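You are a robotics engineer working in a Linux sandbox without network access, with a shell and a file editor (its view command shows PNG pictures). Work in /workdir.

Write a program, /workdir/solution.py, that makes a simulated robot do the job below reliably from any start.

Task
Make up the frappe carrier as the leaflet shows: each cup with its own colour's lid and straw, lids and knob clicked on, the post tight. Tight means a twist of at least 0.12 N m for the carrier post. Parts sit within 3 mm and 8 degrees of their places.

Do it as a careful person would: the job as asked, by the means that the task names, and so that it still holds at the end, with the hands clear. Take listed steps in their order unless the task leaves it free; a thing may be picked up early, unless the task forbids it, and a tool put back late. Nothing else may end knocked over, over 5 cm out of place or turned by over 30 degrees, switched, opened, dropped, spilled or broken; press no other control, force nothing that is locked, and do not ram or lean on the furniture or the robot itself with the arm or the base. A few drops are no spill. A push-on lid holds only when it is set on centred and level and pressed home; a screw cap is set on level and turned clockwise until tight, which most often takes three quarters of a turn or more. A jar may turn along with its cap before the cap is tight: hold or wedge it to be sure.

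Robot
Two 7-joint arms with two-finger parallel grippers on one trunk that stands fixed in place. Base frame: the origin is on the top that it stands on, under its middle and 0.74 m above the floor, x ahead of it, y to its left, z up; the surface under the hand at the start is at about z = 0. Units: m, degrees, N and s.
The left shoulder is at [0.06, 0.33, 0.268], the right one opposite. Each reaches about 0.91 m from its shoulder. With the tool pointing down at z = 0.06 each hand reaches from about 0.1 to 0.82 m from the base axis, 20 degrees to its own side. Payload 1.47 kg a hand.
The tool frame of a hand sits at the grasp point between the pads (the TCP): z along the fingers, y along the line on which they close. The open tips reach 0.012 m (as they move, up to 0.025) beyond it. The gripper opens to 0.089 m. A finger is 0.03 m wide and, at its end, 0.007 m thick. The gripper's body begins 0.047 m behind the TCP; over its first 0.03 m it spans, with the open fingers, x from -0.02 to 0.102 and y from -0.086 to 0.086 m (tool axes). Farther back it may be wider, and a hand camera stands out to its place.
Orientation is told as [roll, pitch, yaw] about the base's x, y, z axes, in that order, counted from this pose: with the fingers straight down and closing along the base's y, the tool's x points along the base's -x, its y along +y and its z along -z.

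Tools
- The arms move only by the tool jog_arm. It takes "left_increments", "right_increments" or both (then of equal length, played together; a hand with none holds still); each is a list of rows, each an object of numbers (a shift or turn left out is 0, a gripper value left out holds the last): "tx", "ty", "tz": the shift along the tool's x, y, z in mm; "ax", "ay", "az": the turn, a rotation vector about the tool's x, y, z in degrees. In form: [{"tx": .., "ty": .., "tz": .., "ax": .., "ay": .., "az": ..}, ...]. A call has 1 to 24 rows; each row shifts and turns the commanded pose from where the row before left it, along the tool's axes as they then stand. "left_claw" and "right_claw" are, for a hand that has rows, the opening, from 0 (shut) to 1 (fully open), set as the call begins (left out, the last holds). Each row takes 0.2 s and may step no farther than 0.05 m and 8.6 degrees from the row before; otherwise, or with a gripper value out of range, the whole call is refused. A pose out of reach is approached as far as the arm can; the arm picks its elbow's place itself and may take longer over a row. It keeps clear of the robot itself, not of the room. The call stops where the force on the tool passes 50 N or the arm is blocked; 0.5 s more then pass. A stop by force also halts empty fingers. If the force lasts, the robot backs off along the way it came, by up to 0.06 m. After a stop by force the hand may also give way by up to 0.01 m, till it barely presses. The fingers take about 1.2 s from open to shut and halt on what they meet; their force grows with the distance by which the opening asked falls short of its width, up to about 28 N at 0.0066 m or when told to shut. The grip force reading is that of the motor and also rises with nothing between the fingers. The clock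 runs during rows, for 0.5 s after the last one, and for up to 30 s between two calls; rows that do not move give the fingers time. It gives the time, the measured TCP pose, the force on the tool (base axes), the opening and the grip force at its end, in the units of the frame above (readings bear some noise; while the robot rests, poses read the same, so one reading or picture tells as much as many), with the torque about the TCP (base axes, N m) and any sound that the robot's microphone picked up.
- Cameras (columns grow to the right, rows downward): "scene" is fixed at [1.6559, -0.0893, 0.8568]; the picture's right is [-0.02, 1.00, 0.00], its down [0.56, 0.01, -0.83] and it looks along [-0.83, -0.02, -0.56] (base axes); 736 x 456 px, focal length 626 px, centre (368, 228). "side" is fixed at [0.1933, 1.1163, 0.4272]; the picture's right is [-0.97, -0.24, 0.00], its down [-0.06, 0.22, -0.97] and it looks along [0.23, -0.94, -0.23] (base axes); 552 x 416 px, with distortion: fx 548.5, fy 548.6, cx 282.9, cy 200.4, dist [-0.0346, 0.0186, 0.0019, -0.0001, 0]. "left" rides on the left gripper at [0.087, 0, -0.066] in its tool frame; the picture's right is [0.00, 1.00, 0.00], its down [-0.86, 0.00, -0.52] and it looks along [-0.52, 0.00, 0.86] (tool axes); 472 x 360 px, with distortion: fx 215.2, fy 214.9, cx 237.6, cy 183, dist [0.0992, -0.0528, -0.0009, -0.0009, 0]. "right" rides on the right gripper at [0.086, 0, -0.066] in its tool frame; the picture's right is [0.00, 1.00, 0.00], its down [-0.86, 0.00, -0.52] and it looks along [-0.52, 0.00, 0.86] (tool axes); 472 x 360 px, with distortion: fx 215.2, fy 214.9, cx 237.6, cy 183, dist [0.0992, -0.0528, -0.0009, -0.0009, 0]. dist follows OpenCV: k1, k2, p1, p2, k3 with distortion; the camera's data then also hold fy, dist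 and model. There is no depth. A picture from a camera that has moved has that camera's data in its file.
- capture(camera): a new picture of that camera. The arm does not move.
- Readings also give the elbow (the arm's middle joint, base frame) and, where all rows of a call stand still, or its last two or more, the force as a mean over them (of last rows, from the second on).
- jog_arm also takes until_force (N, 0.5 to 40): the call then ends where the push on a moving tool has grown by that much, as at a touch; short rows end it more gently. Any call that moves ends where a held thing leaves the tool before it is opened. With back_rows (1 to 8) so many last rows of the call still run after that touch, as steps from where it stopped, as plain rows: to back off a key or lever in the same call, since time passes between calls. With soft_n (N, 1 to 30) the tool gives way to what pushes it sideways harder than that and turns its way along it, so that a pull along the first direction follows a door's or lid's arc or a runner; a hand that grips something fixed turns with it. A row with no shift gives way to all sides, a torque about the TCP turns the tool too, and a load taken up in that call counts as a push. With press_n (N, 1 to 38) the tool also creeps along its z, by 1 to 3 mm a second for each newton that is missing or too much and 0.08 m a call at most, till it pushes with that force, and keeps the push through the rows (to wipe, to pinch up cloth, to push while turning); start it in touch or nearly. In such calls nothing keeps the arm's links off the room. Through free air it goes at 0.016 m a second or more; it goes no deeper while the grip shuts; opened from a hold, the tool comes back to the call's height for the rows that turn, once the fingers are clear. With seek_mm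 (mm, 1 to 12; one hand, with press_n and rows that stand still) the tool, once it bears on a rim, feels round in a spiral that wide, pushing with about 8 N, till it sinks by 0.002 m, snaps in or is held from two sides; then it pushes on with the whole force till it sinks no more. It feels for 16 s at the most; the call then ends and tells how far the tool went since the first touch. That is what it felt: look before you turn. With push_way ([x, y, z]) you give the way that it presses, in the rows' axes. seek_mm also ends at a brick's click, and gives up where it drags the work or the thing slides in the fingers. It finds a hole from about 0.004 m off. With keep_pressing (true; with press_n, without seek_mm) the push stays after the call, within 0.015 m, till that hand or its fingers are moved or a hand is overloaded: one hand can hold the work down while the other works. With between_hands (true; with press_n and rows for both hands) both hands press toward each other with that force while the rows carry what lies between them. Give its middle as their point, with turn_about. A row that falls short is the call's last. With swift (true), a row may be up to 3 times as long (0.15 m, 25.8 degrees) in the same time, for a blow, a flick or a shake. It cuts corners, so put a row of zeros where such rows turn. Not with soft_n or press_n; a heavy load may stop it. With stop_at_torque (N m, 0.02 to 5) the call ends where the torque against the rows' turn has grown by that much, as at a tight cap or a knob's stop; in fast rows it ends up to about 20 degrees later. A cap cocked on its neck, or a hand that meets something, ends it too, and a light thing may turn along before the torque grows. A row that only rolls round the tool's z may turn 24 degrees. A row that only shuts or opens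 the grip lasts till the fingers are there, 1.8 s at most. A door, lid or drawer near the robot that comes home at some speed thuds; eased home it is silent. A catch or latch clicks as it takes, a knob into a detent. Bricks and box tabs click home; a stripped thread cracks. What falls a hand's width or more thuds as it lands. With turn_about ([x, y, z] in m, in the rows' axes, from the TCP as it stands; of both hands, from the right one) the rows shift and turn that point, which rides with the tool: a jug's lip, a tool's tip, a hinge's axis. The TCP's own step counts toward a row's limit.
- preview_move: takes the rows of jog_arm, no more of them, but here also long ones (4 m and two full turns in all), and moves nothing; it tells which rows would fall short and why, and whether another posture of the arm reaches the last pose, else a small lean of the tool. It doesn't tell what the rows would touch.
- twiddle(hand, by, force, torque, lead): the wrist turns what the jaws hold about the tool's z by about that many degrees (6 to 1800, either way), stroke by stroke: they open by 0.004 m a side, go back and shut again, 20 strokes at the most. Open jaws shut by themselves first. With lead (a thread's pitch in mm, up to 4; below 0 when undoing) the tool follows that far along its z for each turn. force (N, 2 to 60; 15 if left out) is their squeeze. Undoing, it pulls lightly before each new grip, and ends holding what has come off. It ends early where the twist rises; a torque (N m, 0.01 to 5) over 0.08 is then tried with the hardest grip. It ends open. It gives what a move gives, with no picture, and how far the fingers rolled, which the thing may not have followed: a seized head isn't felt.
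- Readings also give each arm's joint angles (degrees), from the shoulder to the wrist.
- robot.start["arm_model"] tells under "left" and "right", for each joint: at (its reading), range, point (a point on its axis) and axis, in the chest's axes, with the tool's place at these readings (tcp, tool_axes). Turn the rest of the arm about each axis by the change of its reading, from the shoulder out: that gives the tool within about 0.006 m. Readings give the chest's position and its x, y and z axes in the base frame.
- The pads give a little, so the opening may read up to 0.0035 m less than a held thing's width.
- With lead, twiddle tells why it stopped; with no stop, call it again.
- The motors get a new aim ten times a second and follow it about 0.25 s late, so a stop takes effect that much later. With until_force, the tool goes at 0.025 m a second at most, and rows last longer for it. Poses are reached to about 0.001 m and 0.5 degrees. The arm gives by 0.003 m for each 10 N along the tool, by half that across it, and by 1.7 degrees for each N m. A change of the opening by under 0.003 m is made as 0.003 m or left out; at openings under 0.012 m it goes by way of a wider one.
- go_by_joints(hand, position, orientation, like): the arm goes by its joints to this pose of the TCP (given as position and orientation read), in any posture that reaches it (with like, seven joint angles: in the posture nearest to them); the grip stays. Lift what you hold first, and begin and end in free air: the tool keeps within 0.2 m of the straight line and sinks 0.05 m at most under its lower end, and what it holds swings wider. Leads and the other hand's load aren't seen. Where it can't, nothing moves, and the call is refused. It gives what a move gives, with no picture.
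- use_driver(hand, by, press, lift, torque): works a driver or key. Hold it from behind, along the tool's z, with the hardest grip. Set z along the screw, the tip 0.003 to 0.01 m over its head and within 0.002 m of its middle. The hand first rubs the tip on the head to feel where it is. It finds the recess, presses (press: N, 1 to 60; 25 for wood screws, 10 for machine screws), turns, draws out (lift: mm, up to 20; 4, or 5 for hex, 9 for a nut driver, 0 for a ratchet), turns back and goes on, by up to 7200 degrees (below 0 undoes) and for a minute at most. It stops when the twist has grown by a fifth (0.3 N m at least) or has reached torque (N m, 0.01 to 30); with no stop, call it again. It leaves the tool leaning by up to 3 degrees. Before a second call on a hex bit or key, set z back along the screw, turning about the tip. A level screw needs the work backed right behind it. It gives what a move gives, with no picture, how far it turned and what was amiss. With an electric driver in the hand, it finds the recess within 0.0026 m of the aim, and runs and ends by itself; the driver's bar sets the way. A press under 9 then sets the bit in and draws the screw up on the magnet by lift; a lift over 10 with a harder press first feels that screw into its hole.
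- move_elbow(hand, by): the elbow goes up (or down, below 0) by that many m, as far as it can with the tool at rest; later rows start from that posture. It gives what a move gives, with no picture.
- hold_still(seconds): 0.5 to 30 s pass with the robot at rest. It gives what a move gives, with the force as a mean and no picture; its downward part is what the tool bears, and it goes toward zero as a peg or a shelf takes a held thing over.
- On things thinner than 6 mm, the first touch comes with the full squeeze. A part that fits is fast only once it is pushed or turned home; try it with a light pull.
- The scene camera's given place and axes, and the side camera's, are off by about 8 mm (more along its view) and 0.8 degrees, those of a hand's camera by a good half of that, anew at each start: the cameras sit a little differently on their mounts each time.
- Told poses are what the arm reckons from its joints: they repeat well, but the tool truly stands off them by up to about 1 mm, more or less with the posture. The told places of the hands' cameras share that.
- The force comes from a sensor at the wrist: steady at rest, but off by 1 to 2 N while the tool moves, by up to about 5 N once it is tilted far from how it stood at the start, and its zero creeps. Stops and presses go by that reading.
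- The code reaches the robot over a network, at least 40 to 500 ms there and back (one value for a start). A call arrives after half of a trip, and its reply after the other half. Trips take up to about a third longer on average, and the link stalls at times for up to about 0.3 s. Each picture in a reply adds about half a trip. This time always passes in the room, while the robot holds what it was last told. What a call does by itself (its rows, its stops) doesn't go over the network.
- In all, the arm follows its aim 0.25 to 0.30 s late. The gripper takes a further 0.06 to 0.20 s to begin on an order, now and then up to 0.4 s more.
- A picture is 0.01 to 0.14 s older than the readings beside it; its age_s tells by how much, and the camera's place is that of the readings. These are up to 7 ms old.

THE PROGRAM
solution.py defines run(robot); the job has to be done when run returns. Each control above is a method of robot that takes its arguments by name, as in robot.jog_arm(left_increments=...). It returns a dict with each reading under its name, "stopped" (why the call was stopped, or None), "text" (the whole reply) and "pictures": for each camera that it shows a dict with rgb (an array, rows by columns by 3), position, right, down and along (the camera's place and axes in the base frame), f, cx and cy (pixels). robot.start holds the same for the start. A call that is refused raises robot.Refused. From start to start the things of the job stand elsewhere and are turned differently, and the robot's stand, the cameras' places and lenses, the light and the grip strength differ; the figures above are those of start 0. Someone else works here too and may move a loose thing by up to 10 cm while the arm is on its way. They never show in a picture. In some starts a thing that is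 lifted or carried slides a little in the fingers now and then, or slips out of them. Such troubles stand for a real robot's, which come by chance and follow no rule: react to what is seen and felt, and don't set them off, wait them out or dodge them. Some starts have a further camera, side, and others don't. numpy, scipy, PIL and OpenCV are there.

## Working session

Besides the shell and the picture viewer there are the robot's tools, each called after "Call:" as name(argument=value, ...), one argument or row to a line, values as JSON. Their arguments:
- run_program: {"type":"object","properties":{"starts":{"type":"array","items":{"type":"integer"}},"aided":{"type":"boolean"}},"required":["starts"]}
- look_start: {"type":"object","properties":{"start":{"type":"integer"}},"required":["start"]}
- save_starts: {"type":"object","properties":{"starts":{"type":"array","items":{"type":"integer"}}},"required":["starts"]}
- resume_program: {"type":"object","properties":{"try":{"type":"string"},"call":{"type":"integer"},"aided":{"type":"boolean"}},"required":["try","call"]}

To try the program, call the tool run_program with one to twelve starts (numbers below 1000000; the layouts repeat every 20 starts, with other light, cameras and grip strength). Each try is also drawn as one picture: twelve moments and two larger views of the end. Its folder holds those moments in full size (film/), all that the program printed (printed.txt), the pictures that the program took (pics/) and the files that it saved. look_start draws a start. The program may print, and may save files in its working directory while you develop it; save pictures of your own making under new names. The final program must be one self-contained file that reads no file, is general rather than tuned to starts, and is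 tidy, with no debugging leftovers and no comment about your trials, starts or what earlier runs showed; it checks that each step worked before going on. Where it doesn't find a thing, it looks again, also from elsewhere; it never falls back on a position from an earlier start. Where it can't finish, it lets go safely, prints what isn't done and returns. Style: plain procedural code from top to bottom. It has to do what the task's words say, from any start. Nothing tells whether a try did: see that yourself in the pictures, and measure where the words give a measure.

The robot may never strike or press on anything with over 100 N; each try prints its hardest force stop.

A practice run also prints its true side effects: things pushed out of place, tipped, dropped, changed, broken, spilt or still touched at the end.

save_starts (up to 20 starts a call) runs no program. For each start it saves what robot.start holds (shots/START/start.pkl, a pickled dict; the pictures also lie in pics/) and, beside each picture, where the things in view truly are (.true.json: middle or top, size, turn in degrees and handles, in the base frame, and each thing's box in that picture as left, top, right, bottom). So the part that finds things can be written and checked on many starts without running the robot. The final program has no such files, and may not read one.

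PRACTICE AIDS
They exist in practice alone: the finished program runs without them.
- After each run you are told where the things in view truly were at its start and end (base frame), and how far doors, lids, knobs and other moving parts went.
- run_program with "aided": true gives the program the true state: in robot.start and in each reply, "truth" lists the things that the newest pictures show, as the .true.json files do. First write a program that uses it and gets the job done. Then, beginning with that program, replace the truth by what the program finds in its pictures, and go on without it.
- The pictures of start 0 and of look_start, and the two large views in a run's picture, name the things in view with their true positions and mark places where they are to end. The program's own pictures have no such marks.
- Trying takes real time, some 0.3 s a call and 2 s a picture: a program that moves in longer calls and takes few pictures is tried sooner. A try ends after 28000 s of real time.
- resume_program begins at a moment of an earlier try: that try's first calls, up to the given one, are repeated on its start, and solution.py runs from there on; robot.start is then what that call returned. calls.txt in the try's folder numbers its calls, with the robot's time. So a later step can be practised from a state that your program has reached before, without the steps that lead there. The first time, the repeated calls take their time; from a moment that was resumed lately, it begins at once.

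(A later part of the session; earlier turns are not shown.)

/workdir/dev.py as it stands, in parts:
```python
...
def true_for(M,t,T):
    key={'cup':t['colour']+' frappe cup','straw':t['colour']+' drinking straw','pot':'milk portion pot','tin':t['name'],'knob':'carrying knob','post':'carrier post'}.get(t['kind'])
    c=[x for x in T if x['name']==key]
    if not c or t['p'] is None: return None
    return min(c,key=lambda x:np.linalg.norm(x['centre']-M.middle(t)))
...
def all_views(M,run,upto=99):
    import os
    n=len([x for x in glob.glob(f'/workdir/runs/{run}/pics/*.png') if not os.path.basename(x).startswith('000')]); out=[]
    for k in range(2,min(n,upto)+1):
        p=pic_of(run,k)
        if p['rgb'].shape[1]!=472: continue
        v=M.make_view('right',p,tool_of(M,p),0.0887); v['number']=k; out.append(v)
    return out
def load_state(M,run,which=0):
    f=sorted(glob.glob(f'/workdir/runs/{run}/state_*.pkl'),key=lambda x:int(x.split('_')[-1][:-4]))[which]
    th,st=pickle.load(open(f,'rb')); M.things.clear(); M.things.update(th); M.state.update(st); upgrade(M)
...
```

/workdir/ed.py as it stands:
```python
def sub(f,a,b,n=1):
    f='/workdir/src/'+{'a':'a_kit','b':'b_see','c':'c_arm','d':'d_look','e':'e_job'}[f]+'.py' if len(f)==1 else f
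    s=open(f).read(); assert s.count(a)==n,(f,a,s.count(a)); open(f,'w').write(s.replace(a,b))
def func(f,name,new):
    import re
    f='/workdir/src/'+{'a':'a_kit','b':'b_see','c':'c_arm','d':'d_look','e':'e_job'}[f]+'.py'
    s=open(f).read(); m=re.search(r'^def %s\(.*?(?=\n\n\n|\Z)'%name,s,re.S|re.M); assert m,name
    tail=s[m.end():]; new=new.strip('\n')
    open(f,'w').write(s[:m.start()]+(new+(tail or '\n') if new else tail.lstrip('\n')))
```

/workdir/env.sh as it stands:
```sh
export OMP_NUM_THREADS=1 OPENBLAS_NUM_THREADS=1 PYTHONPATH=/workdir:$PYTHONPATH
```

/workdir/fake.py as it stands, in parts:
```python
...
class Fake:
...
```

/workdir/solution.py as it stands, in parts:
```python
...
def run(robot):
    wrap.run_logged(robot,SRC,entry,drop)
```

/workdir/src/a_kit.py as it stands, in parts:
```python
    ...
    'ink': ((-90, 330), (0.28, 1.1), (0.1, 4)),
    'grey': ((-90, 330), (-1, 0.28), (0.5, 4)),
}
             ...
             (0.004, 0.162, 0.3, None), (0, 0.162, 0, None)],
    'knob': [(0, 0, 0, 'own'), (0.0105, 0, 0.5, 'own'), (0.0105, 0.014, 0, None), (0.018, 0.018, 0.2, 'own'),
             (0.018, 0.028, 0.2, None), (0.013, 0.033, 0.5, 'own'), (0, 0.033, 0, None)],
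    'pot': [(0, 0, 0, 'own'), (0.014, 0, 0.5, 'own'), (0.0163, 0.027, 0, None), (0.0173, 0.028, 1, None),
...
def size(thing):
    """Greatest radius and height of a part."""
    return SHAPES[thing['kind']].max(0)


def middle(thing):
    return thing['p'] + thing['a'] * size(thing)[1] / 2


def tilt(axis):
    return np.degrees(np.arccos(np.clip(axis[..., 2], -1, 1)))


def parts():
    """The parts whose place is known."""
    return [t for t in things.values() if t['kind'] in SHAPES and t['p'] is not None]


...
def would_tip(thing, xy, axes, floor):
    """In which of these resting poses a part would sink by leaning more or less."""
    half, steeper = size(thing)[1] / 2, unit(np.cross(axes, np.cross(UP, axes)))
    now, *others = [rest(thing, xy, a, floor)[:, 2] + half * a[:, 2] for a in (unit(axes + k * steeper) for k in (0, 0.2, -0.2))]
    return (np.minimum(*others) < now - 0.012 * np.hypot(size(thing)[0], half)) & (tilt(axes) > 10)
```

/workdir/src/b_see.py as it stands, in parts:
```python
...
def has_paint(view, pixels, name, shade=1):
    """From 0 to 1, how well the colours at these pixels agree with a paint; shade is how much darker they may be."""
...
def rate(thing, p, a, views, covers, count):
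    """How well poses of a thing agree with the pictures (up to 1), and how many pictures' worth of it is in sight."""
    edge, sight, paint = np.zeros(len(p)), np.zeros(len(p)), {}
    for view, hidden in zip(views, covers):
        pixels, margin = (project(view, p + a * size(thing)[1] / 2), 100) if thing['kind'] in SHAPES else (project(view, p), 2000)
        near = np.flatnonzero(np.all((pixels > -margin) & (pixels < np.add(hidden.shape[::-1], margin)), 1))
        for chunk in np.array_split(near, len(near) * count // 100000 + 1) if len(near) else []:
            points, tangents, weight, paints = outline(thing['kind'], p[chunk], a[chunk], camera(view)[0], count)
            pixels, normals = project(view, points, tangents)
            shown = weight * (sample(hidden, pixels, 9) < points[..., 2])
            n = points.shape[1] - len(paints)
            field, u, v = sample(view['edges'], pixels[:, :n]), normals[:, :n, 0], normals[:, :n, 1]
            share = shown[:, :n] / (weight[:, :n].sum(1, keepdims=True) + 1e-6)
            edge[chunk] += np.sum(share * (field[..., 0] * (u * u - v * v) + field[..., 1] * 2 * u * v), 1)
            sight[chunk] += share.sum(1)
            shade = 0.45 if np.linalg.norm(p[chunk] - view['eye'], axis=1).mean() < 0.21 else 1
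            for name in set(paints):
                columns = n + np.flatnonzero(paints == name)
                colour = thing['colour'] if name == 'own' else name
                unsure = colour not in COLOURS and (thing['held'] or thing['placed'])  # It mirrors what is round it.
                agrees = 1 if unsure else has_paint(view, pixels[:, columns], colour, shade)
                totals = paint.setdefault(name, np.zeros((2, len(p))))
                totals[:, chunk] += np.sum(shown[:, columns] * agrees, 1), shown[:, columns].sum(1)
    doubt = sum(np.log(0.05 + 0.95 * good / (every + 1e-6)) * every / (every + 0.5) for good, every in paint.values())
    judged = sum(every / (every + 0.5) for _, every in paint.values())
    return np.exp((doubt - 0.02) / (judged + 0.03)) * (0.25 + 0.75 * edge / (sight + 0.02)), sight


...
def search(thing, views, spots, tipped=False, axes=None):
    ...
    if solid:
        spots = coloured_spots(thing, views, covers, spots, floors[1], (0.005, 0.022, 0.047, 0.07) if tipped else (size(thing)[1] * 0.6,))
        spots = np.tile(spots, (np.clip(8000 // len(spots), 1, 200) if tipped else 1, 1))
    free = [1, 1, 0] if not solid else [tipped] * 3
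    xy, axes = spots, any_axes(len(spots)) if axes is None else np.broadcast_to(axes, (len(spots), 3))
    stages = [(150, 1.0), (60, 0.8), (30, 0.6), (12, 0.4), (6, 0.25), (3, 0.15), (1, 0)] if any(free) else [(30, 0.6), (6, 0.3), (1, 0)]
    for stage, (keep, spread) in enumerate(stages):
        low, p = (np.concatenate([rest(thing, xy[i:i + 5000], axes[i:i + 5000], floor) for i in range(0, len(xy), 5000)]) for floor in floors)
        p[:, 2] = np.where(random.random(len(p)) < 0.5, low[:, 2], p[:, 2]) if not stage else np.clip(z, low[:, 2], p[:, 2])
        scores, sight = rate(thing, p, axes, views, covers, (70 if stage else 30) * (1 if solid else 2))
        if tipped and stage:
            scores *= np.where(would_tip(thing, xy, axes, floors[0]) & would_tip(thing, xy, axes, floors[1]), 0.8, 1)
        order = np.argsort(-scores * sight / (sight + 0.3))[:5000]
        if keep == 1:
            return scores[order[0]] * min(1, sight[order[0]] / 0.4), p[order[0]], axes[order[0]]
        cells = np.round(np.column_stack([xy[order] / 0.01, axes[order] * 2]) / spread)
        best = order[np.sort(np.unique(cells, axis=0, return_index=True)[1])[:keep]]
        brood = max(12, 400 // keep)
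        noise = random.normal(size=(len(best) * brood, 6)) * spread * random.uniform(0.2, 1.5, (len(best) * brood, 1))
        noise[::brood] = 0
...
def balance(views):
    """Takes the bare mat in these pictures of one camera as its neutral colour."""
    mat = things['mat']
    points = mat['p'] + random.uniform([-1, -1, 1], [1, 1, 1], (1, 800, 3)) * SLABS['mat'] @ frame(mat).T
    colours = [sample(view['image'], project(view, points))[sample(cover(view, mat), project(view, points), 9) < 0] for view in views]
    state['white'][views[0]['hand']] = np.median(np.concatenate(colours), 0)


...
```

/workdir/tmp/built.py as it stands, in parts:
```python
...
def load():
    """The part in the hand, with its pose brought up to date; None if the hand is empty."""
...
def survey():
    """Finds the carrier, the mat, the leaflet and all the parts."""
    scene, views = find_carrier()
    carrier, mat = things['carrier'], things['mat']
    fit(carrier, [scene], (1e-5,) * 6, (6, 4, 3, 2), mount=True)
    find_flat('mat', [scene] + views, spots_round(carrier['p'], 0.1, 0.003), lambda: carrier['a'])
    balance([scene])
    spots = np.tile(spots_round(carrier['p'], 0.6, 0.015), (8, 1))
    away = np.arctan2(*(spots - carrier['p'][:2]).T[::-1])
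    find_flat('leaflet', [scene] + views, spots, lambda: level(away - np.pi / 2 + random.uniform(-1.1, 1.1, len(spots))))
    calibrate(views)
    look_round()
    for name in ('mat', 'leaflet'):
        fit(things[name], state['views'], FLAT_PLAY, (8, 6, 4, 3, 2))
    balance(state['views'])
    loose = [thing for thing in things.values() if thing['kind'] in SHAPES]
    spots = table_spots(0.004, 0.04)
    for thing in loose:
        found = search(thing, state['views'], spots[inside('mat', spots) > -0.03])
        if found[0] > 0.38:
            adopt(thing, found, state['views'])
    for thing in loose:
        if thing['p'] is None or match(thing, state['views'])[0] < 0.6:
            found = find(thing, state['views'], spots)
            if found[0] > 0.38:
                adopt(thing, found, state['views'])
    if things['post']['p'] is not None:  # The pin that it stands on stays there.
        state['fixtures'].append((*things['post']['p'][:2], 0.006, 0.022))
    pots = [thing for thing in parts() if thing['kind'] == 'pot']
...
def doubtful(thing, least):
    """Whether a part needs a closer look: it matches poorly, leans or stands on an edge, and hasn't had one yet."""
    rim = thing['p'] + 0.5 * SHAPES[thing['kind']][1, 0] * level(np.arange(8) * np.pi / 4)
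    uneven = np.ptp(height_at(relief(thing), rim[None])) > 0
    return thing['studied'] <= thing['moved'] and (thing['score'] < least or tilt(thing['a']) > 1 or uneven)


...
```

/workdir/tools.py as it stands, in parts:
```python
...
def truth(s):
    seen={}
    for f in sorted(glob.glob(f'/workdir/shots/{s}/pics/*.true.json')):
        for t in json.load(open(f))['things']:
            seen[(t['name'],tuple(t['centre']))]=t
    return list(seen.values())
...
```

View /workdir/tmp/o.png

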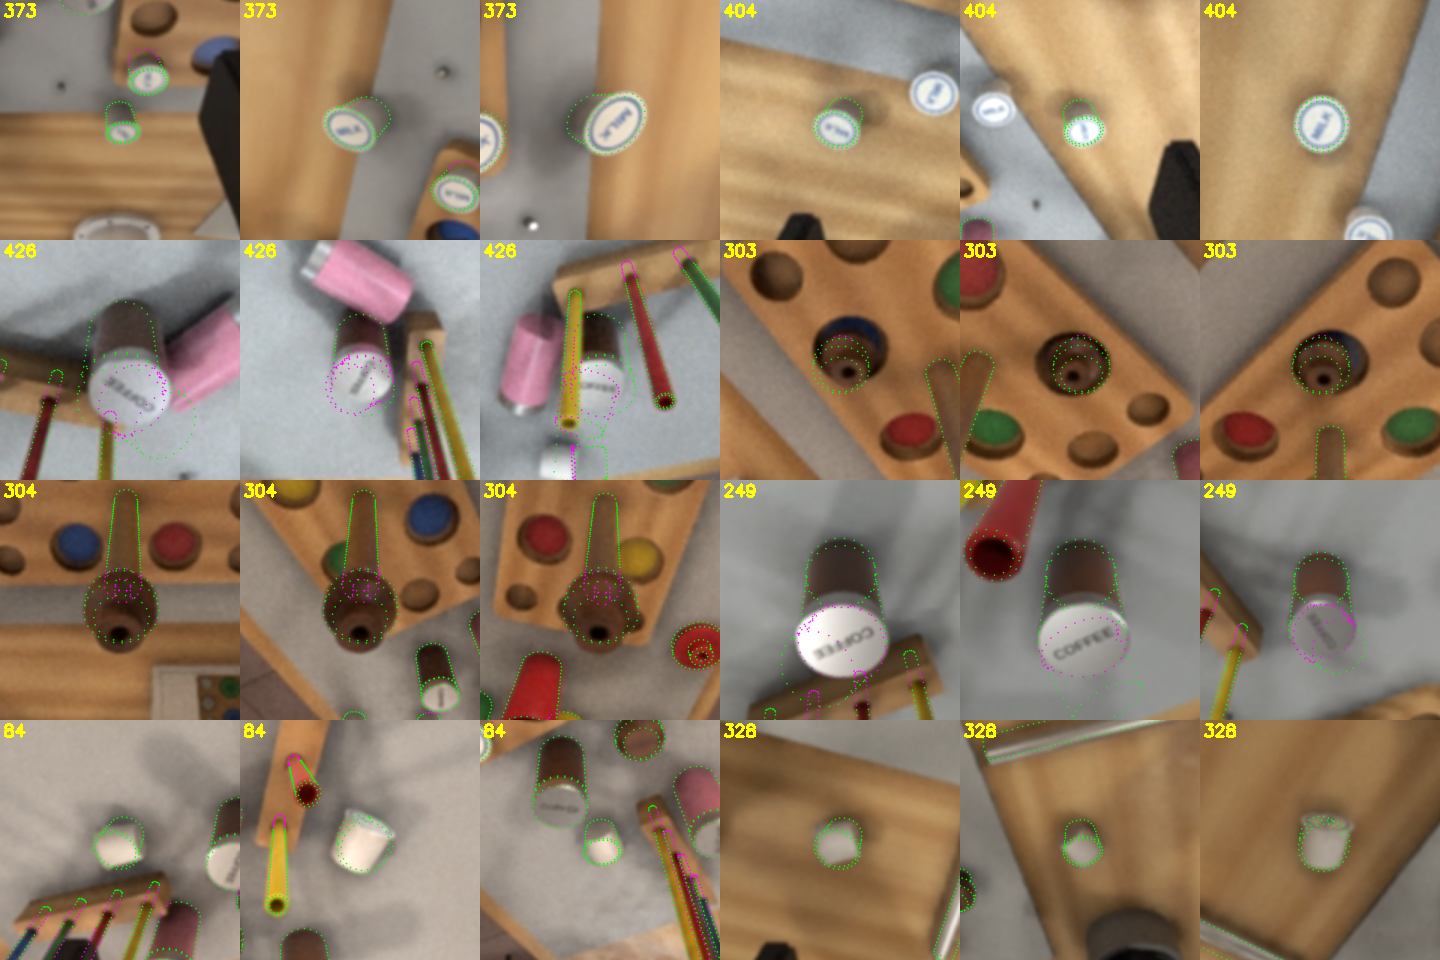

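```bash
cd /workdir; . ./env.sh; cat > tmp/x.py <<'EOF'
from ed import *
sub('a',"""    'knob': [(0, 0, 0, 'own'), (0.0105, 0, 0.5, 'own'), (0.0105, 0.014, 0, None), (0.018, 0.018, 0.2, 'own'),
             (0.018, 0.028, 0.2, None), (0.013, 0.033, 0.5, 'own'), (0, 0.033, 0, None)],""",
"""    'knob': [(0, 0, 0, 'dark'), (0.004, 0, 1, 'own'), (0.0105, 0, 0.5, 'own'), (0.0105, 0.014, 0, None), (0.018, 0.018, 0.2, 'own'),
             (0.018, 0.028, 0.2, None), (0.013, 0.033, 0.5, 'own'), (0.003, 0.033, 0, 'lit'), (0, 0.033, 0, None)],""")
sub('a',"""    'grey': ((""","""    'dark': ((-90, 330), (-1, 1.1), (-1, 0.35)),
    'lit': ((-90, 330), (-1, 1.1), (0.4, 4)),
    'grey': ((""")
sub('d',"rim = thing['p'] + 0.5 * SHAPES[thing['kind']][1, 0] * level","rim = thing['p'] + 0.4 * size(thing)[0] * level")
EOF
python3 tmp/x.py; python3 tmp/dec.py 303 304 $(python3 -c "
import pickle
C=pickle.load(open('tmp/bench.pkl','rb')); print(*[i for i,c in enumerate(C) if c['name']=='knob' and c['what']=='study'][::4])") | cut -c1-230
```

```text
303 knob 0.55 
   e 0.43 d5/0.43/0.16 d17/0.45/0.34 d19/0.52/0.22 o21/0.34/0.67 o21/0.36/0.74 o16/0.27/0.67 o25/0.54/0.49 o25/0.56/0.50 o27/0.56/0.50 o26/0.55/0.50 o17/0.38/0.37 o11/0.35/0.40
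   e 0.41 d11/0.53/0.24 d25/0.49/0.33 d19/0.52/0.21 o20/0.38/0.70 o24/0.35/0.65 o16/0.38/0.69 o25/0.51/0.48 o24/0.61/0.45 o25/0.57/0.43 o22/0.46/0.49 o22/0.50/0.33 o24/0.60/0.32
   e 0.47 d4/0.44/0.18 d10/0.41/0.28 d9/0.48/0.20 o22/0.29/0.64 o23/0.38/0.75 o23/0.38/0.75 o24/0.54/0.48 o21/0.54/0.49 o27/0.52/0.51 o26/0.47/0.55 o19/0.45/0.39 o19/0.50/0.28
304 knob 0.64 
   e 0.60 d11/0.32/0.15 d2/0.40/0.16 d3/0.32/0.13 o18/0.33/0.68 o22/0.32/0.55 o23/0.32/0.60 o23/0.53/0.35 o24/0.50/0.43 o23/0.50/0.40 o24/0.49/0.42 o27/0.55/0.48 o26/0.46/0.50 o25/0.49/0.50 o25/0.46/0.53
   e 0.59 d-2/0.31/0.14 d7/0.41/0.28 d7/0.43/0.20 o19/0.33/0.59 o20/0.35/0.64 o17/0.36/0.64 o25/0.53/0.53 o23/0.53/0.41 o18/0.52/0.43 o19/0.50/0.44 o22/0.46/0.57 o23/0.44/0.54 o24/0.43/0.49 o23/0.35/0.54
   e 0.44 d-2/0.30/0.14 d2/0.40/0.21 d-29/0.20/0.11 o21/0.34/0.66 o24/0.41/0.67 o22/0.36/0.58 o23/0.46/0.66 o25/0.49/0.59 o23/0.49/0.65 o23/0.45/0.66 o27/0.48/0.61 o24/0.51/0.61 o23/0.42/0.63 o23/0.35/0.66
13 knob 0.79 
   e 0.78 o23/0.37/0.87 o23/0.30/0.75 o22/0.36/0.83 l22/0.32/0.76 l22/0.31/0.74 l22/0.31/0.73
   e 0.68 o25/0.40/0.49 o23/0.37/0.57 o24/0.45/0.57 o24/0.45/0.58 o23/0.40/0.75 o21/0.34/0.67 o23/0.41/0.76 l22/0.34/0.64 l22/0.35/0.66 l22/0.36/0.69
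   e 0.74 o20/0.28/0.40 o22/0.36/0.49 o23/0.38/0.44 o22/0.38/0.45 o17/0.26/0.67 o19/0.33/0.79 o21/0.32/0.80 l19/0.26/0.67 l18/0.27/0.70 l18/0.26/0.69
17 knob 0.79 
   e 0.77 o22/0.36/0.83 o22/0.31/0.72 o22/0.36/0.80 l21/0.31/0.74 l22/0.30/0.71 l21/0.30/0.71
   e 0.68 o24/0.39/0.50 o24/0.35/0.58 o24/0.44/0.58 o24/0.45/0.59 o23/0.40/0.76 o22/0.34/0.67 o22/0.40/0.78 l22/0.34/0.64 l22/0.34/0.66 l22/0.36/0.68
   e 0.76 o20/0.26/0.41 o25/0.37/0.51 o23/0.37/0.48 o22/0.37/0.48 o20/0.27/0.70 o20/0.33/0.83 o21/0.32/0.83 l19/0.26/0.70 l19/0.27/0.73 l18/0.26/0.71
21 knob 0.78 
   e 0.77 o22/0.36/0.87 o24/0.31/0.75 o22/0.35/0.84 l22/0.31/0.76 l22/0.31/0.74 l21/0.30/0.74
   e 0.70 o23/0.36/0.55 o22/0.35/0.63 o23/0.42/0.63 o23/0.44/0.64 o23/0.40/0.84 o22/0.33/0.74 o23/0.40/0.85 l21/0.34/0.72 l22/0.34/0.73 l22/0.36/0.76
   e 0.72 o24/0.32/0.40 o22/0.37/0.49 o24/0.39/0.42 o24/0.41/0.43 o19/0.27/0.64 o20/0.33/0.76 o21/0.33/0.76 l18/0.26/0.64 l20/0.28/0.66 l18/0.27/0.65
25 knob 0.79 
   e 0.76 o22/0.36/0.84 o22/0.30/0.74 o22/0.36/0.82 l23/0.31/0.74 l22/0.31/0.73 l22/0.32/0.73
   e 0.69 o24/0.40/0.52 o23/0.35/0.59 o23/0.43/0.59 o23/0.45/0.60 o23/0.39/0.78 o22/0.34/0.70 o22/0.40/0.80 l21/0.34/0.67 l21/0.34/0.68 l22/0.35/0.71
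   e 0.76 o23/0.31/0.42 o23/0.37/0.49 o23/0.39/0.46 o22/0.40/0.47 o18/0.26/0.69 o20/0.32/0.82 o21/0.32/0.82 l18/0.25/0.70 l19/0.27/0.73 l18/0.27/0.71
302 knob 0.72 
   e 0.66 o16/0.32/0.81 o21/0.27/0.81 o21/0.30/0.74 l18/0.23/0.69 l21/0.25/0.71 l18/0.26/0.68
   e 0.66 o20/0.32/0.53 o19/0.38/0.66 o21/0.40/0.59 o20/0.38/0.60 o21/0.34/0.84 o20/0.33/0.80 o19/0.27/0.70 l23/0.27/0.73 l21/0.28/0.72 l19/0.26/0.70
   e 0.66 o15/0.37/0.48 o25/0.35/0.51 o23/0.41/0.44 o24/0.41/0.47 o16/0.30/0.66 o18/0.26/0.66 o19/0.30/0.75 l19/0.24/0.61 l15/0.23/0.63 l15/0.26/0.65
378 knob 0.62 
   e 0.48 o20/0.35/0.76 o23/0.41/0.72 o20/0.36/0.74 o21/0.36/0.65 o17/0.26/0.70 o22/0.41/0.75 o21/0.37/0.79 o21/0.38/0.78
   e 0.44 o23/0.46/0.63 o21/0.33/0.68 o21/0.39/0.67 o20/0.37/0.63 o23/0.43/0.57 o21/0.35/0.75 o20/0.37/0.70 o22/0.38/0.72 o24/0.56/0.46 o20/0.40/0.39 o25/0.55/0.51 l24/0.53/0.41 l24/0.51/0.42 l25/0.53/0.43
   e 0.49 o20/0.35/0.76 o23/0.42/0.55 o20/0.36/0.61 o19/0.38/0.59 o19/0.35/0.80 o24/0.44/0.63 o19/0.37/0.62 o20/0.38/0.62
409 knob 0.67 
   e 0.53 d24/0.34/0.32 d26/0.27/0.36 d27/0.32/0.29 o16/0.31/0.46 o16/0.06/0.48 o13/0.18/0.41 o17/0.26/0.60 o12/0.19/0.74 o14/0.22/0.69 o19/0.22/0.68 o21/0.35/0.71 o15/0.17/0.68 o21/0.27/0.78 o21/0.27/0.80
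   e 0.66 o23/0.36/0.55 o18/0.28/0.64 o18/0.28/0.64 o22/0.27/0.65 o21/0.42/0.70 o18/0.27/0.67 o16/0.28/0.77 o17/0.28/0.78 o21/0.36/0.49 o20/0.20/0.40 o22/0.26/0.49 l20/0.28/0.46 l26/0.27/0.42 l23/0.28/0.43
   e 0.60 o21/0.31/0.64 o13/0.29/0.60 o10/0.24/0.58 o17/0.24/0.52 o22/0.26/0.68 o20/0.28/0.58 o21/0.29/0.70 o19/0.30/0.69
476 knob 0.76 
   e 0.66 d8/0.37/0.10 d16/0.52/0.17 d18/0.51/0.14 o19/0.27/0.63 o21/0.35/0.72 o20/0.33/0.76 o24/0.47/0.36 o22/0.49/0.37 o23/0.49/0.36 o23/0.48/0.38 o22/0.34/0.39 o19/0.27/0.31 o19/0.26/0.34 o18/0.19/0.35
   e 0.68 d12/0.47/0.15 d17/0.50/0.18 d8/0.43/0.12 o20/0.38/0.69 o20/0.33/0.58 o21/0.37/0.69 o22/0.45/0.40 o24/0.51/0.41 o23/0.49/0.39 o22/0.48/0.42 o22/0.35/0.42 o22/0.41/0.44 o20/0.30/0.42 o20/0.20/0.45
   e 0.63 d18/0.45/0.15 d22/0.54/0.26 d24/0.52/0.22 o21/0.41/0.65 o20/0.43/0.65 o20/0.39/0.54 o25/0.55/0.53 o24/0.56/0.48 o25/0.55/0.49 o24/0.51/0.48 o25/0.53/0.53 o25/0.53/0.42 o26/0.53/0.48 o27/0.53/0.50
```

View /workdir/tmp/o.png

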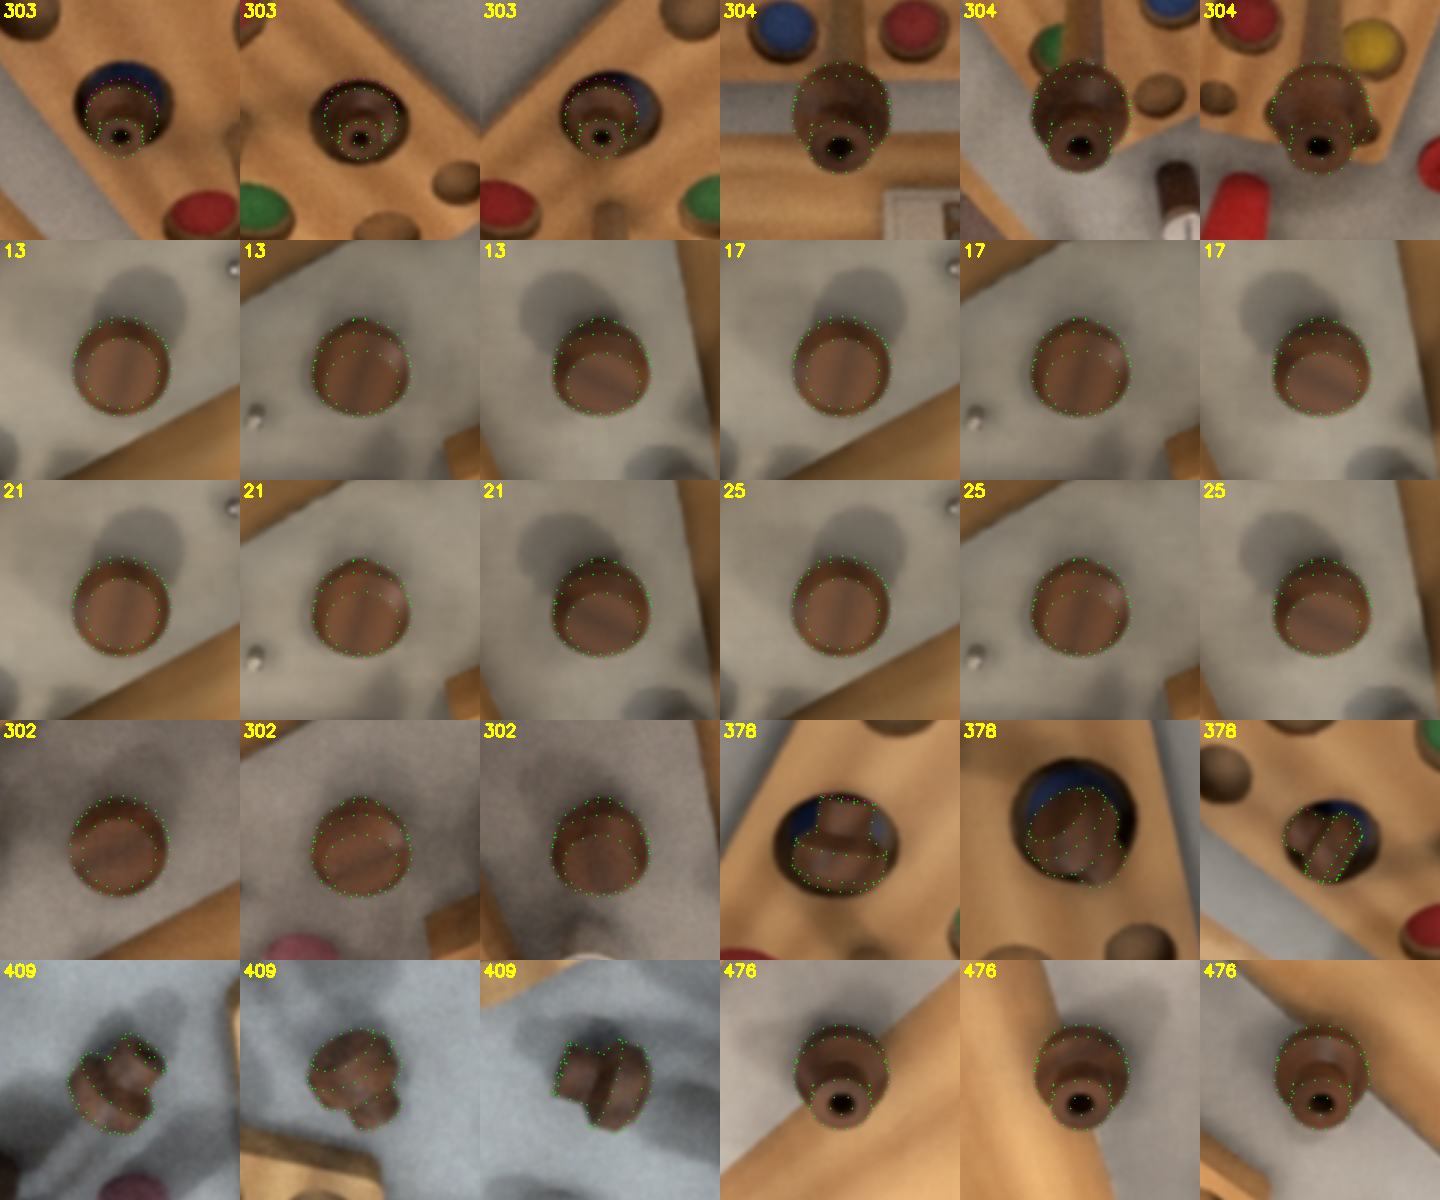

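```bash
cd /workdir; . ./env.sh; cat > tmp/x.py <<'EOF'
from ed import *
sub('a',"(0.004, 0, 1, 'own')","(0.004, 0, 4, 'own')")
sub('a',"(0.003, 0.033, 0, 'lit'), ","")
sub('a',"""    'lit': ((-90, 330), (-1, 1.1), (0.4, 4)),\n""","")
EOF
python3 tmp/x.py; time python3 tmp/bench.py b2 "[i for i,c in enumerate(C) if c['name'].split()[-1] not in ('lid','tin') and (c['what']=='study' or c['run'][:3]=='013')]"
```

```text
 28 13_11 seek  142 blue straw  tt  87 true 0.82/3.0 | 0.84 err   1 ang 179 tilt  93 z 8
 33 13_11 seek  243 blue straw  tt  90 true 0.73/2.4 | 0.73 err   1 ang 179 tilt  89 z 12
 42 13_11 study 158 blue straw  tt  87 true 0.83/3.0 | 0.83 err   1 ang 179 tilt  93 z 8
 47 13_11 study 241 blue straw  tt  90 true 0.77/2.7 | 0.77 err   1 ang 180 tilt  90 z 12
 48 13_11 study 256 blue straw  tt  90 true 0.78/2.7 | 0.78 err   1 ang 180 tilt  90 z 12
 61 13_8  study 177 red straw   tt  90 true 0.83/3.0 | 0.82 err   1 ang 180 tilt  90 z 4
 65 13_8  study 278 red straw   tt  90 true 0.88/3.0 | 0.87 err   2 ang 180 tilt  90 z 12
 66 13_8  study 296 red straw   tt  90 true 0.87/3.0 | 0.87 err   1 ang 180 tilt  90 z 12
 69 13_8  study 360 red straw   tt  90 true 0.86/3.0 | 0.86 err   1 ang 180 tilt  90 z 11
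 70 13_8  study 378 red straw   tt  90 true 0.85/3.0 | 0.86 err   2 ang 180 tilt  90 z 11
 73 13_8  study 432 red straw   tt  90 true 0.87/3.0 | 0.86 err   1 ang 180 tilt  90 z 11
 74 13_9  seek   52 milk pot 1  tt  83 true 0.37/2.2 | 0.66 err   3 ang  83 tilt   0 z 30
 93 14_12 study  70 post        tt  90 true 0.57/3.0 | 0.62 err  13 ang 173 tilt  94 z 11
 94 14_12 study  76 post        tt  90 true 0.60/3.0 | 0.65 err  14 ang 176 tilt  93 z 11
 95 14_12 study  92 post        tt  90 true 0.60/3.0 | 0.65 err  33 ang  28 tilt  64 z 41
 96 14_12 study  98 post        tt  90 true 0.61/2.6 | 0.61 err  10 ang   5 tilt  93 z 13
 97 14_12 study 115 post        tt  90 true 0.64/3.0 | 0.61 err   7 ang   5 tilt  91 z 9
 98 14_12 study 115 post        tt  90 true 0.64/3.0 | 0.63 err   4 ang   1 tilt  92 z 14
236 14_17 study 239 milk pot 2  tt 110 true 0.78/2.7 | 0.73 err   9 ang  67 tilt 178 z 31
304 14_19 study 184 knob        tt 180 true 0.67/3.0 | 0.52 err   5 ang 101 tilt  79 z 203
309 14_19 study 375 milk pot 2  tt  83 true 0.46/3.0 | 0.50 err   3 ang  85 tilt   0 z 21
339 14_28 study  61 post        tt  90 true 0.59/3.0 | 0.60 err  12 ang 177 tilt  92 z 12
341 14_28 study  97 post        tt  90 true 0.59/3.0 | 0.60 err   9 ang   1 tilt  91 z 13
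342 14_28 study 114 post        tt  90 true 0.58/3.0 | 0.58 err   5 ang   1 tilt  91 z 10
388 14_29 study 460 milk pot 3  tt  83 true 0.43/2.9 | 0.61 err   2 ang 104 tilt 174 z 23
409 14_30 study 139 knob        tt  90 true 0.65/3.0 | 0.61 err   2 ang  14 tilt  75 z 25
417 14_30 study 350 milk pot 3  tt   0 true 0.56/0.8 | 0.54 err   9 ang   2 tilt   0 z 14
418 14_30 study 361 milk pot 3  tt   0 true 0.53/0.5 | 0.60 err  17 ang 175 tilt 174 z 17
421 14_30 study 403 milk pot 4  tt   0 true 0.75/3.0 | 0.70 err   6 ang  11 tilt  10 z 17
244 cases 29 bad; cpu 2.8349649265122934
real	6m33.087s
user	12m46.367s
sys	0m3.807s
```

```bash
cd /workdir; . ./env.sh; python3 tmp/dec.py 236 309 388 74 84 328 436 438 | cut -c1-200
```

```text
236 milk pot 2 0.78 
   e 0.78 o23/0.08/1.08 o21/0.07/1.01 o22/0.09/1.02 o208/0.05/1.86 o205/0.03/1.66 o203/0.04/1.76 o205/0.04/1.74
   e 0.70 o20/0.08/1.16 o25/0.10/1.13 o24/0.07/1.11 o203/0.03/1.73 o16/0.01/1.44 o207/0.02/1.61 o201/0.02/1.60
   e 0.73 o18/0.06/1.05 o20/0.06/1.01 o15/0.06/1.08 o91/0.01/1.29 o205/0.04/1.56 o199/0.04/1.55 o201/0.04/1.48
309 milk pot 2 0.46 
   e 0.29 o211/0.11/1.95 o214/0.09/1.65 o212/0.09/1.75 o214/0.09/1.73
   e 0.31 o192/0.03/0.88 o185/0.02/0.82 o100/0.03/0.89 o214/0.08/1.74 o226/0.06/1.44 o220/0.07/1.49 o212/0.05/1.36
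   e 0.25 o217/0.09/1.82 o213/0.07/1.47 o220/0.08/1.58 o215/0.08/1.55 w217/0.09/1.69 w209/0.07/1.03 w-49/0.01/1.04
388 milk pot 3 0.43 
   e 0.43 o47/0.09/1.03 o204/0.04/1.42 o203/0.03/1.28 o204/0.02/1.49
   e 0.25 o206/0.03/1.42 o204/0.03/1.25 o207/0.03/1.36 o211/0.03/1.33 w173/0.01/1.17 w192/0.01/0.52 w117/0.00/1.10
   e 0.41 o130/0.01/1.04 o155/0.01/0.85 o113/0.01/0.86 o197/0.03/1.48 o208/0.03/1.36 o211/0.02/1.53 o196/0.02/1.41
74 milk pot 1 0.37 
   e 0.12 o-6/0.01/1.36 o218/0.02/1.48 o263/0.01/1.42 o12/0.01/1.33
   e 0.26 o29/0.15/0.51 o41/0.22/0.76 o234/0.01/1.49 o219/0.02/1.55 o231/0.01/1.49 o225/0.01/1.44
   e 0.07 o235/0.01/1.44 o271/0.01/1.39 o232/0.02/1.44 o220/0.02/1.42
84 milk pot 4 0.60 
   e 0.51 o18/0.01/0.87 o48/0.01/0.84 o49/0.02/0.89 o201/0.02/1.28 o199/0.01/1.54 o191/0.01/1.45 o189/0.01/1.43
   e 0.62 o220/0.01/1.71 o261/0.01/1.69 o244/0.00/1.66 o175/0.00/1.61 w207/0.10/1.53 w202/0.10/1.45 w211/0.13/1.34
   e 0.29 o1/0.01/0.87 o97/0.01/0.76 o-7/0.02/0.81 o197/0.02/1.56 o246/0.01/1.55 o196/0.02/1.59 o190/0.01/1.52
328 milk pot 3 0.48 
   e 0.50 o215/0.01/1.28 o221/0.01/1.35 o204/0.02/1.35 o179/0.01/1.31
   e 0.34 o30/0.22/0.79 o30/0.26/0.71 o31/0.22/0.76 o210/0.01/1.27 o32/0.04/1.18 o70/0.01/1.23 o57/0.01/1.21
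   e 0.31 o164/0.01/1.27 o29/0.02/1.22 o194/0.00/1.27 o103/0.00/1.25 w30/0.04/1.12 w37/0.13/1.07 w36/0.12/1.03
436 milk pot 2 0.55 
   e 0.31 o219/0.02/1.44 o209/0.04/1.57 o209/0.03/1.54
   e 0.29 o168/0.00/0.56 o257/0.02/0.56 o35/0.10/0.80 o203/0.03/1.47 o202/0.05/1.54 o191/0.03/1.49 o33/0.11/1.23
   e 0.58 o194/0.02/1.63 o203/0.04/1.69 o203/0.04/1.71 o206/0.05/1.65
438 milk pot 3 0.48 
   e 0.52 o194/0.05/1.66 o196/0.05/1.36 o201/0.06/1.52 o207/0.05/1.51 w102/0.01/1.01 w203/0.04/0.95 w60/0.02/1.13
   e 0.59 o194/0.05/1.01 o203/0.08/0.90 o201/0.06/0.94 o195/0.04/1.84 o209/0.05/1.67 o206/0.05/1.74 o203/0.05/1.73
   e 0.42 o203/0.03/1.60 o208/0.05/1.77 o205/0.04/1.81 o214/0.05/1.82 w83/0.03/1.05 w213/0.07/0.92 w145/0.01/1.11
```

View /workdir/tmp/o.png

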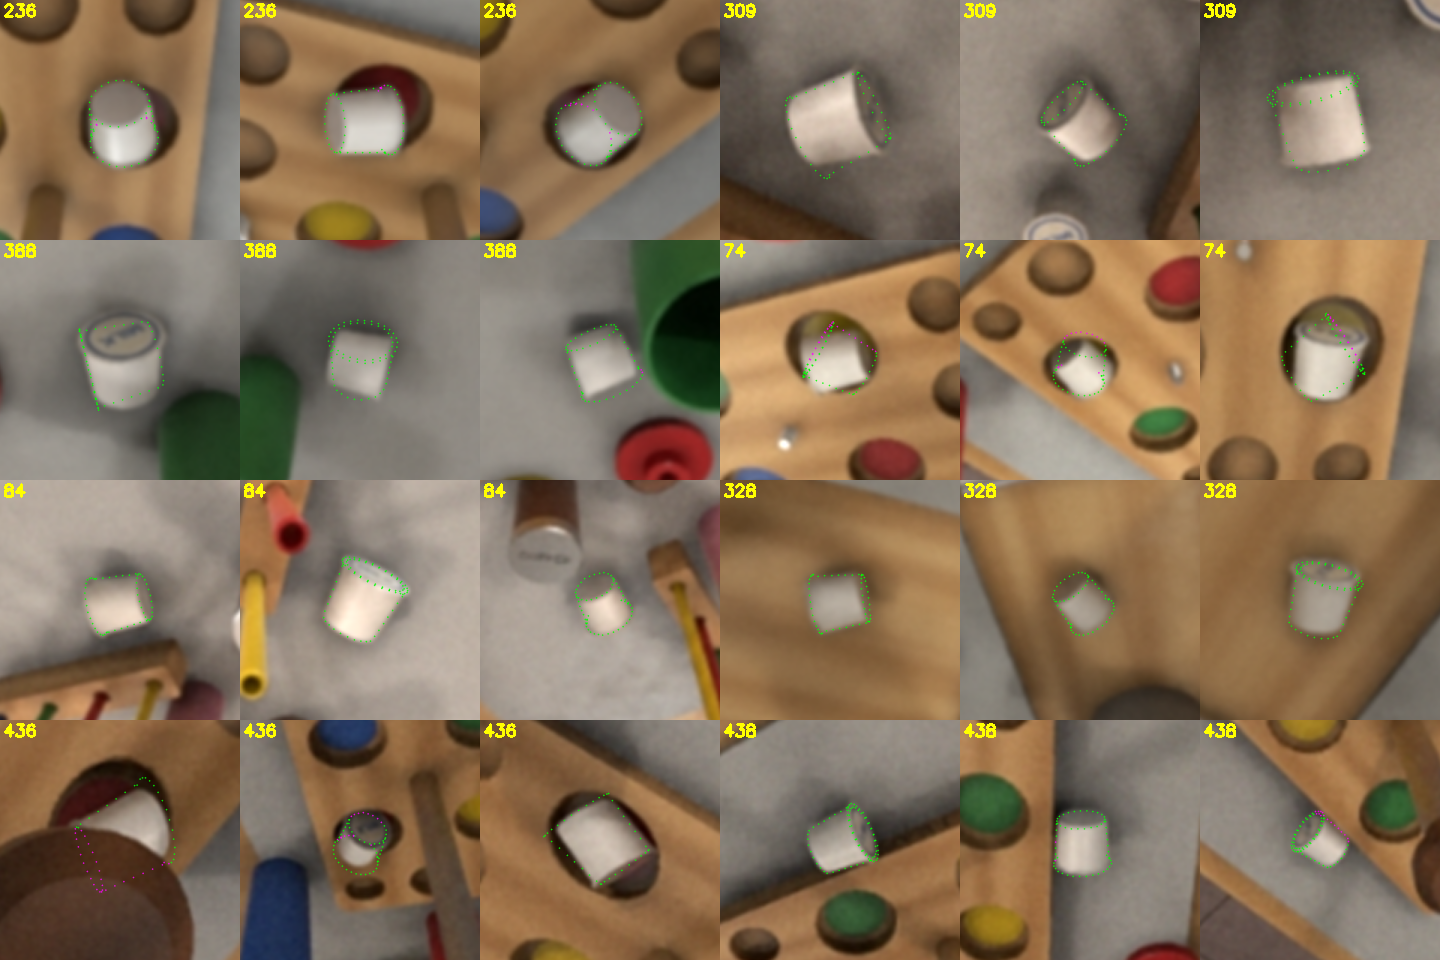

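```bash
cd /workdir; . ./env.sh; cat > tmp/x.py <<'EOF'
from ed import *
sub('b',"""                agrees = 1 if unsure else has_paint(view, pixels[:, columns], colour, shade)
""","""                agrees = 1 if unsure else has_paint(view, pixels[:, columns], colour, shade)
                if name == 'white':  # A label is that bright only while it faces up.
                    agrees = np.maximum(agrees, a[chunk, 2:] < 0.7)
""")
EOF
python3 tmp/x.py; time python3 tmp/bench.py b3 "[i for i,c in enumerate(C) if 'pot' in c['name']]"; python3 -c "
import pickle,numpy as np
R=pickle.load(open('tmp/b_b3.pkl','rb'))
for w in ('seek','study'):
  for ly in (0,1):
    a=[r['score'] for r in R if r['what']==w and (r['tilt']>30)==ly and r['ang']<10]; print(w,ly,len(a),np.percentile(a,[0,10,50]).round(2))"
```

```text
 84 14_12 seek  372 milk pot 4  tt  83 true 0.60/3.0 | 0.61 err   3 ang  82 tilt   0 z 21
226 14_17 seek  255 milk pot 2  tt 110 true 0.79/2.6 | 0.69 err   8 ang 110 tilt   0 z 30
236 14_17 study 239 milk pot 2  tt 110 true 0.78/2.7 | 0.73 err   9 ang  68 tilt 179 z 31
373 14_29 seek  524 milk pot 4  tt  83 true 0.64/2.3 | 0.69 err 208 ang  83 tilt   0 z 22
403 14_30 seek  377 milk pot 3  tt   0 true 0.57/0.3 | 0.42 err  59 ang  78 tilt  78 z 17
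404 14_30 seek  417 milk pot 4  tt   0 true 0.75/3.0 | 0.80 err  87 ang   1 tilt   0 z 15
417 14_30 study 350 milk pot 3  tt   0 true 0.56/0.8 | 0.52 err   9 ang   2 tilt   0 z 14
418 14_30 study 361 milk pot 3  tt   0 true 0.53/0.5 | 0.56 err  44 ang  90 tilt  89 z 17
421 14_30 study 403 milk pot 4  tt   0 true 0.75/3.0 | 0.71 err   6 ang  11 tilt  10 z 18
123 cases 9 bad; cpu 2.790631526829268
seek 0 17 [0.66 0.67 0.72]
seek 1 20 [0.59 0.61 0.65]
study 0 28 [0.52 0.74 0.8 ]
study 1 51 [0.64 0.68 0.71]
real	3m20.183s
user	6m26.354s
sys	0m1.738s
```

```bash
cd /workdir; . ./env.sh; cat > tmp/x.py <<'EOF'
from ed import *
sub('b',"""        p[:, 2] = np.where(random.random(len(p)) < 0.5, low[:, 2], p[:, 2]) if not stage else np.clip(z, low[:, 2], p[:, 2])
""","""        propped = p[:, 2] > low[:, 2] + 0.001
        p[:, 2] = np.where(random.random(len(p)) < 0.5, low[:, 2], p[:, 2]) if not stage else np.clip(z, low[:, 2], p[:, 2])
""")
sub('b',"np.where(would_tip(thing, xy, axes, floors[0]) & would_tip(thing, xy, axes, floors[1]), 0.8, 1)","np.where(would_tip(thing, xy, axes, floors[1]), np.where(propped, 0.95, 0.8), 1)")
sub('d',"""    balance(state['views'])
    loose = [""","""    balance(state['views'])
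    find_parts()


def find_parts():
    \"\"\"Finds all the parts in the pictures taken so far, and gives each milk pot its well.\"\"\"
    loose = [""")
sub('d',"Finds the carrier, the mat, the leaflet and all the parts.","Finds the carrier, the mat and the leaflet, and then the parts.")
EOF
python3 tmp/x.py; cat > tmp/sv.py <<'EOF'
from fake import *
from multiprocessing import Pool
def work(run):
    cv2.setNumThreads(1); M=load(); load_state(M,run); k=int(run.split('start')[1]); r=Fake(k%20); M.state.update(robot=r,reply=r.start,hand='right',fixtures=list(M.STAND))
    M.state['views']=all_views(M,run,M.state['count']); T=truth(k%20)
    for t in M.things.values():
        if t['kind'] in M.SHAPES or t['kind']=='rack': t['p']=None; t['a']=M.UP
    t0=time.process_time(); M.find_parts(); o=f"{run} {len(M.state['views'])} views {time.process_time()-t0:.0f}s"
    for t in M.things.values():
        if t['kind'] not in M.SHAPES: continue
        if t['p'] is None: o+=f" | {t['name']} NONE"; continue
        q=true_for(M,t,T); e=np.linalg.norm(M.middle(t)-q['centre'])*1000 if q else 0
        if e>3.5 or t['score']<0.5 or M.tilt(t['a'])>2 or q and q['tilt']>2: o+=f" | {t['name']} {t['score']:.2f} e{e:.0f} tilt {M.tilt(t['a']):.0f}/{q['tilt'] if q else ''} {t['p'].round(3)}"
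    return o
if __name__=='__main__':
    for o in Pool(2).imap(work,[d[5:] for p in sys.argv[1:] for d in sorted(glob.glob('runs/'+p))]): print(o,flush=True)
EOF
time python3 tmp/sv.py '014_*' '012_*'
```

```text
014_start12 10 views 45s | green cup 0.67 e1 tilt 88/88 [ 0.586 -0.421  0.024] | red straw 0.49 e1 tilt 0/0 [0.271 0.089 0.01 ]
014_start14 10 views 35s
014_start15 10 views 68s | blue cup 0.80 e1 tilt 89/88 [ 0.506 -0.307  0.025] | red straw 0.49 e1 tilt 0/0 [0.271 0.091 0.01 ] | milk pot 3 0.67 e1 tilt 21/23 [0.505 0.157 0.005] | milk pot 4 0.58 e2 tilt 20/22 [0.357 0.308 0.005]
014_start16 10 views 83s
014_start17 10 views 59s | milk pot 4 0.68 e2 tilt 27/23 [0.429 0.161 0.007]
014_start18 10 views 48s | blue cup 0.75 e1 tilt 73/72 [ 0.466 -0.335  0.024]
014_start19 10 views 59s | blue cup 0.76 e2 tilt 42/42 [ 0.473 -0.368  0.016] | knob 0.41 e2 tilt 0/0 [0.185 0.006 0.008]
014_start28 10 views 59s | yellow cup 0.69 e0 tilt 88/88 [ 0.415 -0.305  0.025] | red lid 0.65 e0 tilt 15/ [ 0.685 -0.104  0.008]
014_start29 10 views 56s | green lid 0.64 e0 tilt 11/ [ 0.852 -0.273  0.006] | red straw 0.50 e1 tilt 0/0 [0.2   0.089 0.01 ]
014_start30 10 views 98s | yellow cup 0.74 e1 tilt 88/88 [ 0.376 -0.281  0.024] | green cup 0.68 e2 tilt 88/88 [ 0.53  -0.424  0.025] | yellow straw 0.65 e29 tilt 180/0 [0.226 0.064 0.189] | knob 0.42 e9 tilt 3/0 [ 0.187 -0.007  0.002] | post 0.65 e8 tilt 0/0 [ 0.231 -0.039  0.   ] | milk pot 3 0.66 e8 tilt 15/0 [0.112 0.041 0.003] | milk pot 4 0.55 e4 tilt 6/0 [ 0.315 -0.177  0.007]
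014_start31 10 views 45s
014_start42 10 views 54s | red cup 0.73 e2 tilt 89/89 [ 0.54  -0.358  0.025] | blue cup 0.74 e2 tilt 88/88 [ 0.474 -0.286  0.025]
012_start21 10 views 47s | yellow cup 0.71 e2 tilt 88/88 [ 0.353 -0.254  0.024]
012_start22 10 views 53s | red cup 0.74 e1 tilt 89/89 [ 0.538 -0.357  0.025] | blue cup 0.74 e2 tilt 88/88 [ 0.472 -0.285  0.025]
012_start23 10 views 44s
012_start24 10 views 50s | blue cup 0.70 e1 tilt 79/78 [ 0.508 -0.384  0.024]
012_start25 10 views 59s | milk pot 4 0.62 e2 tilt 81/83 [0.088 0.129 0.013]
012_start26 10 views 54s | milk pot 4 0.65 e2 tilt 26/23 [0.406 0.255 0.007]
012_start27 10 views 47s | milk pot 4 0.63 e1 tilt 83/83 [ 0.258 -0.08   0.014]
Still running in the background as job /tmp/bash_jobs.1000/4133cd80b0b8 (pid 7086).
```

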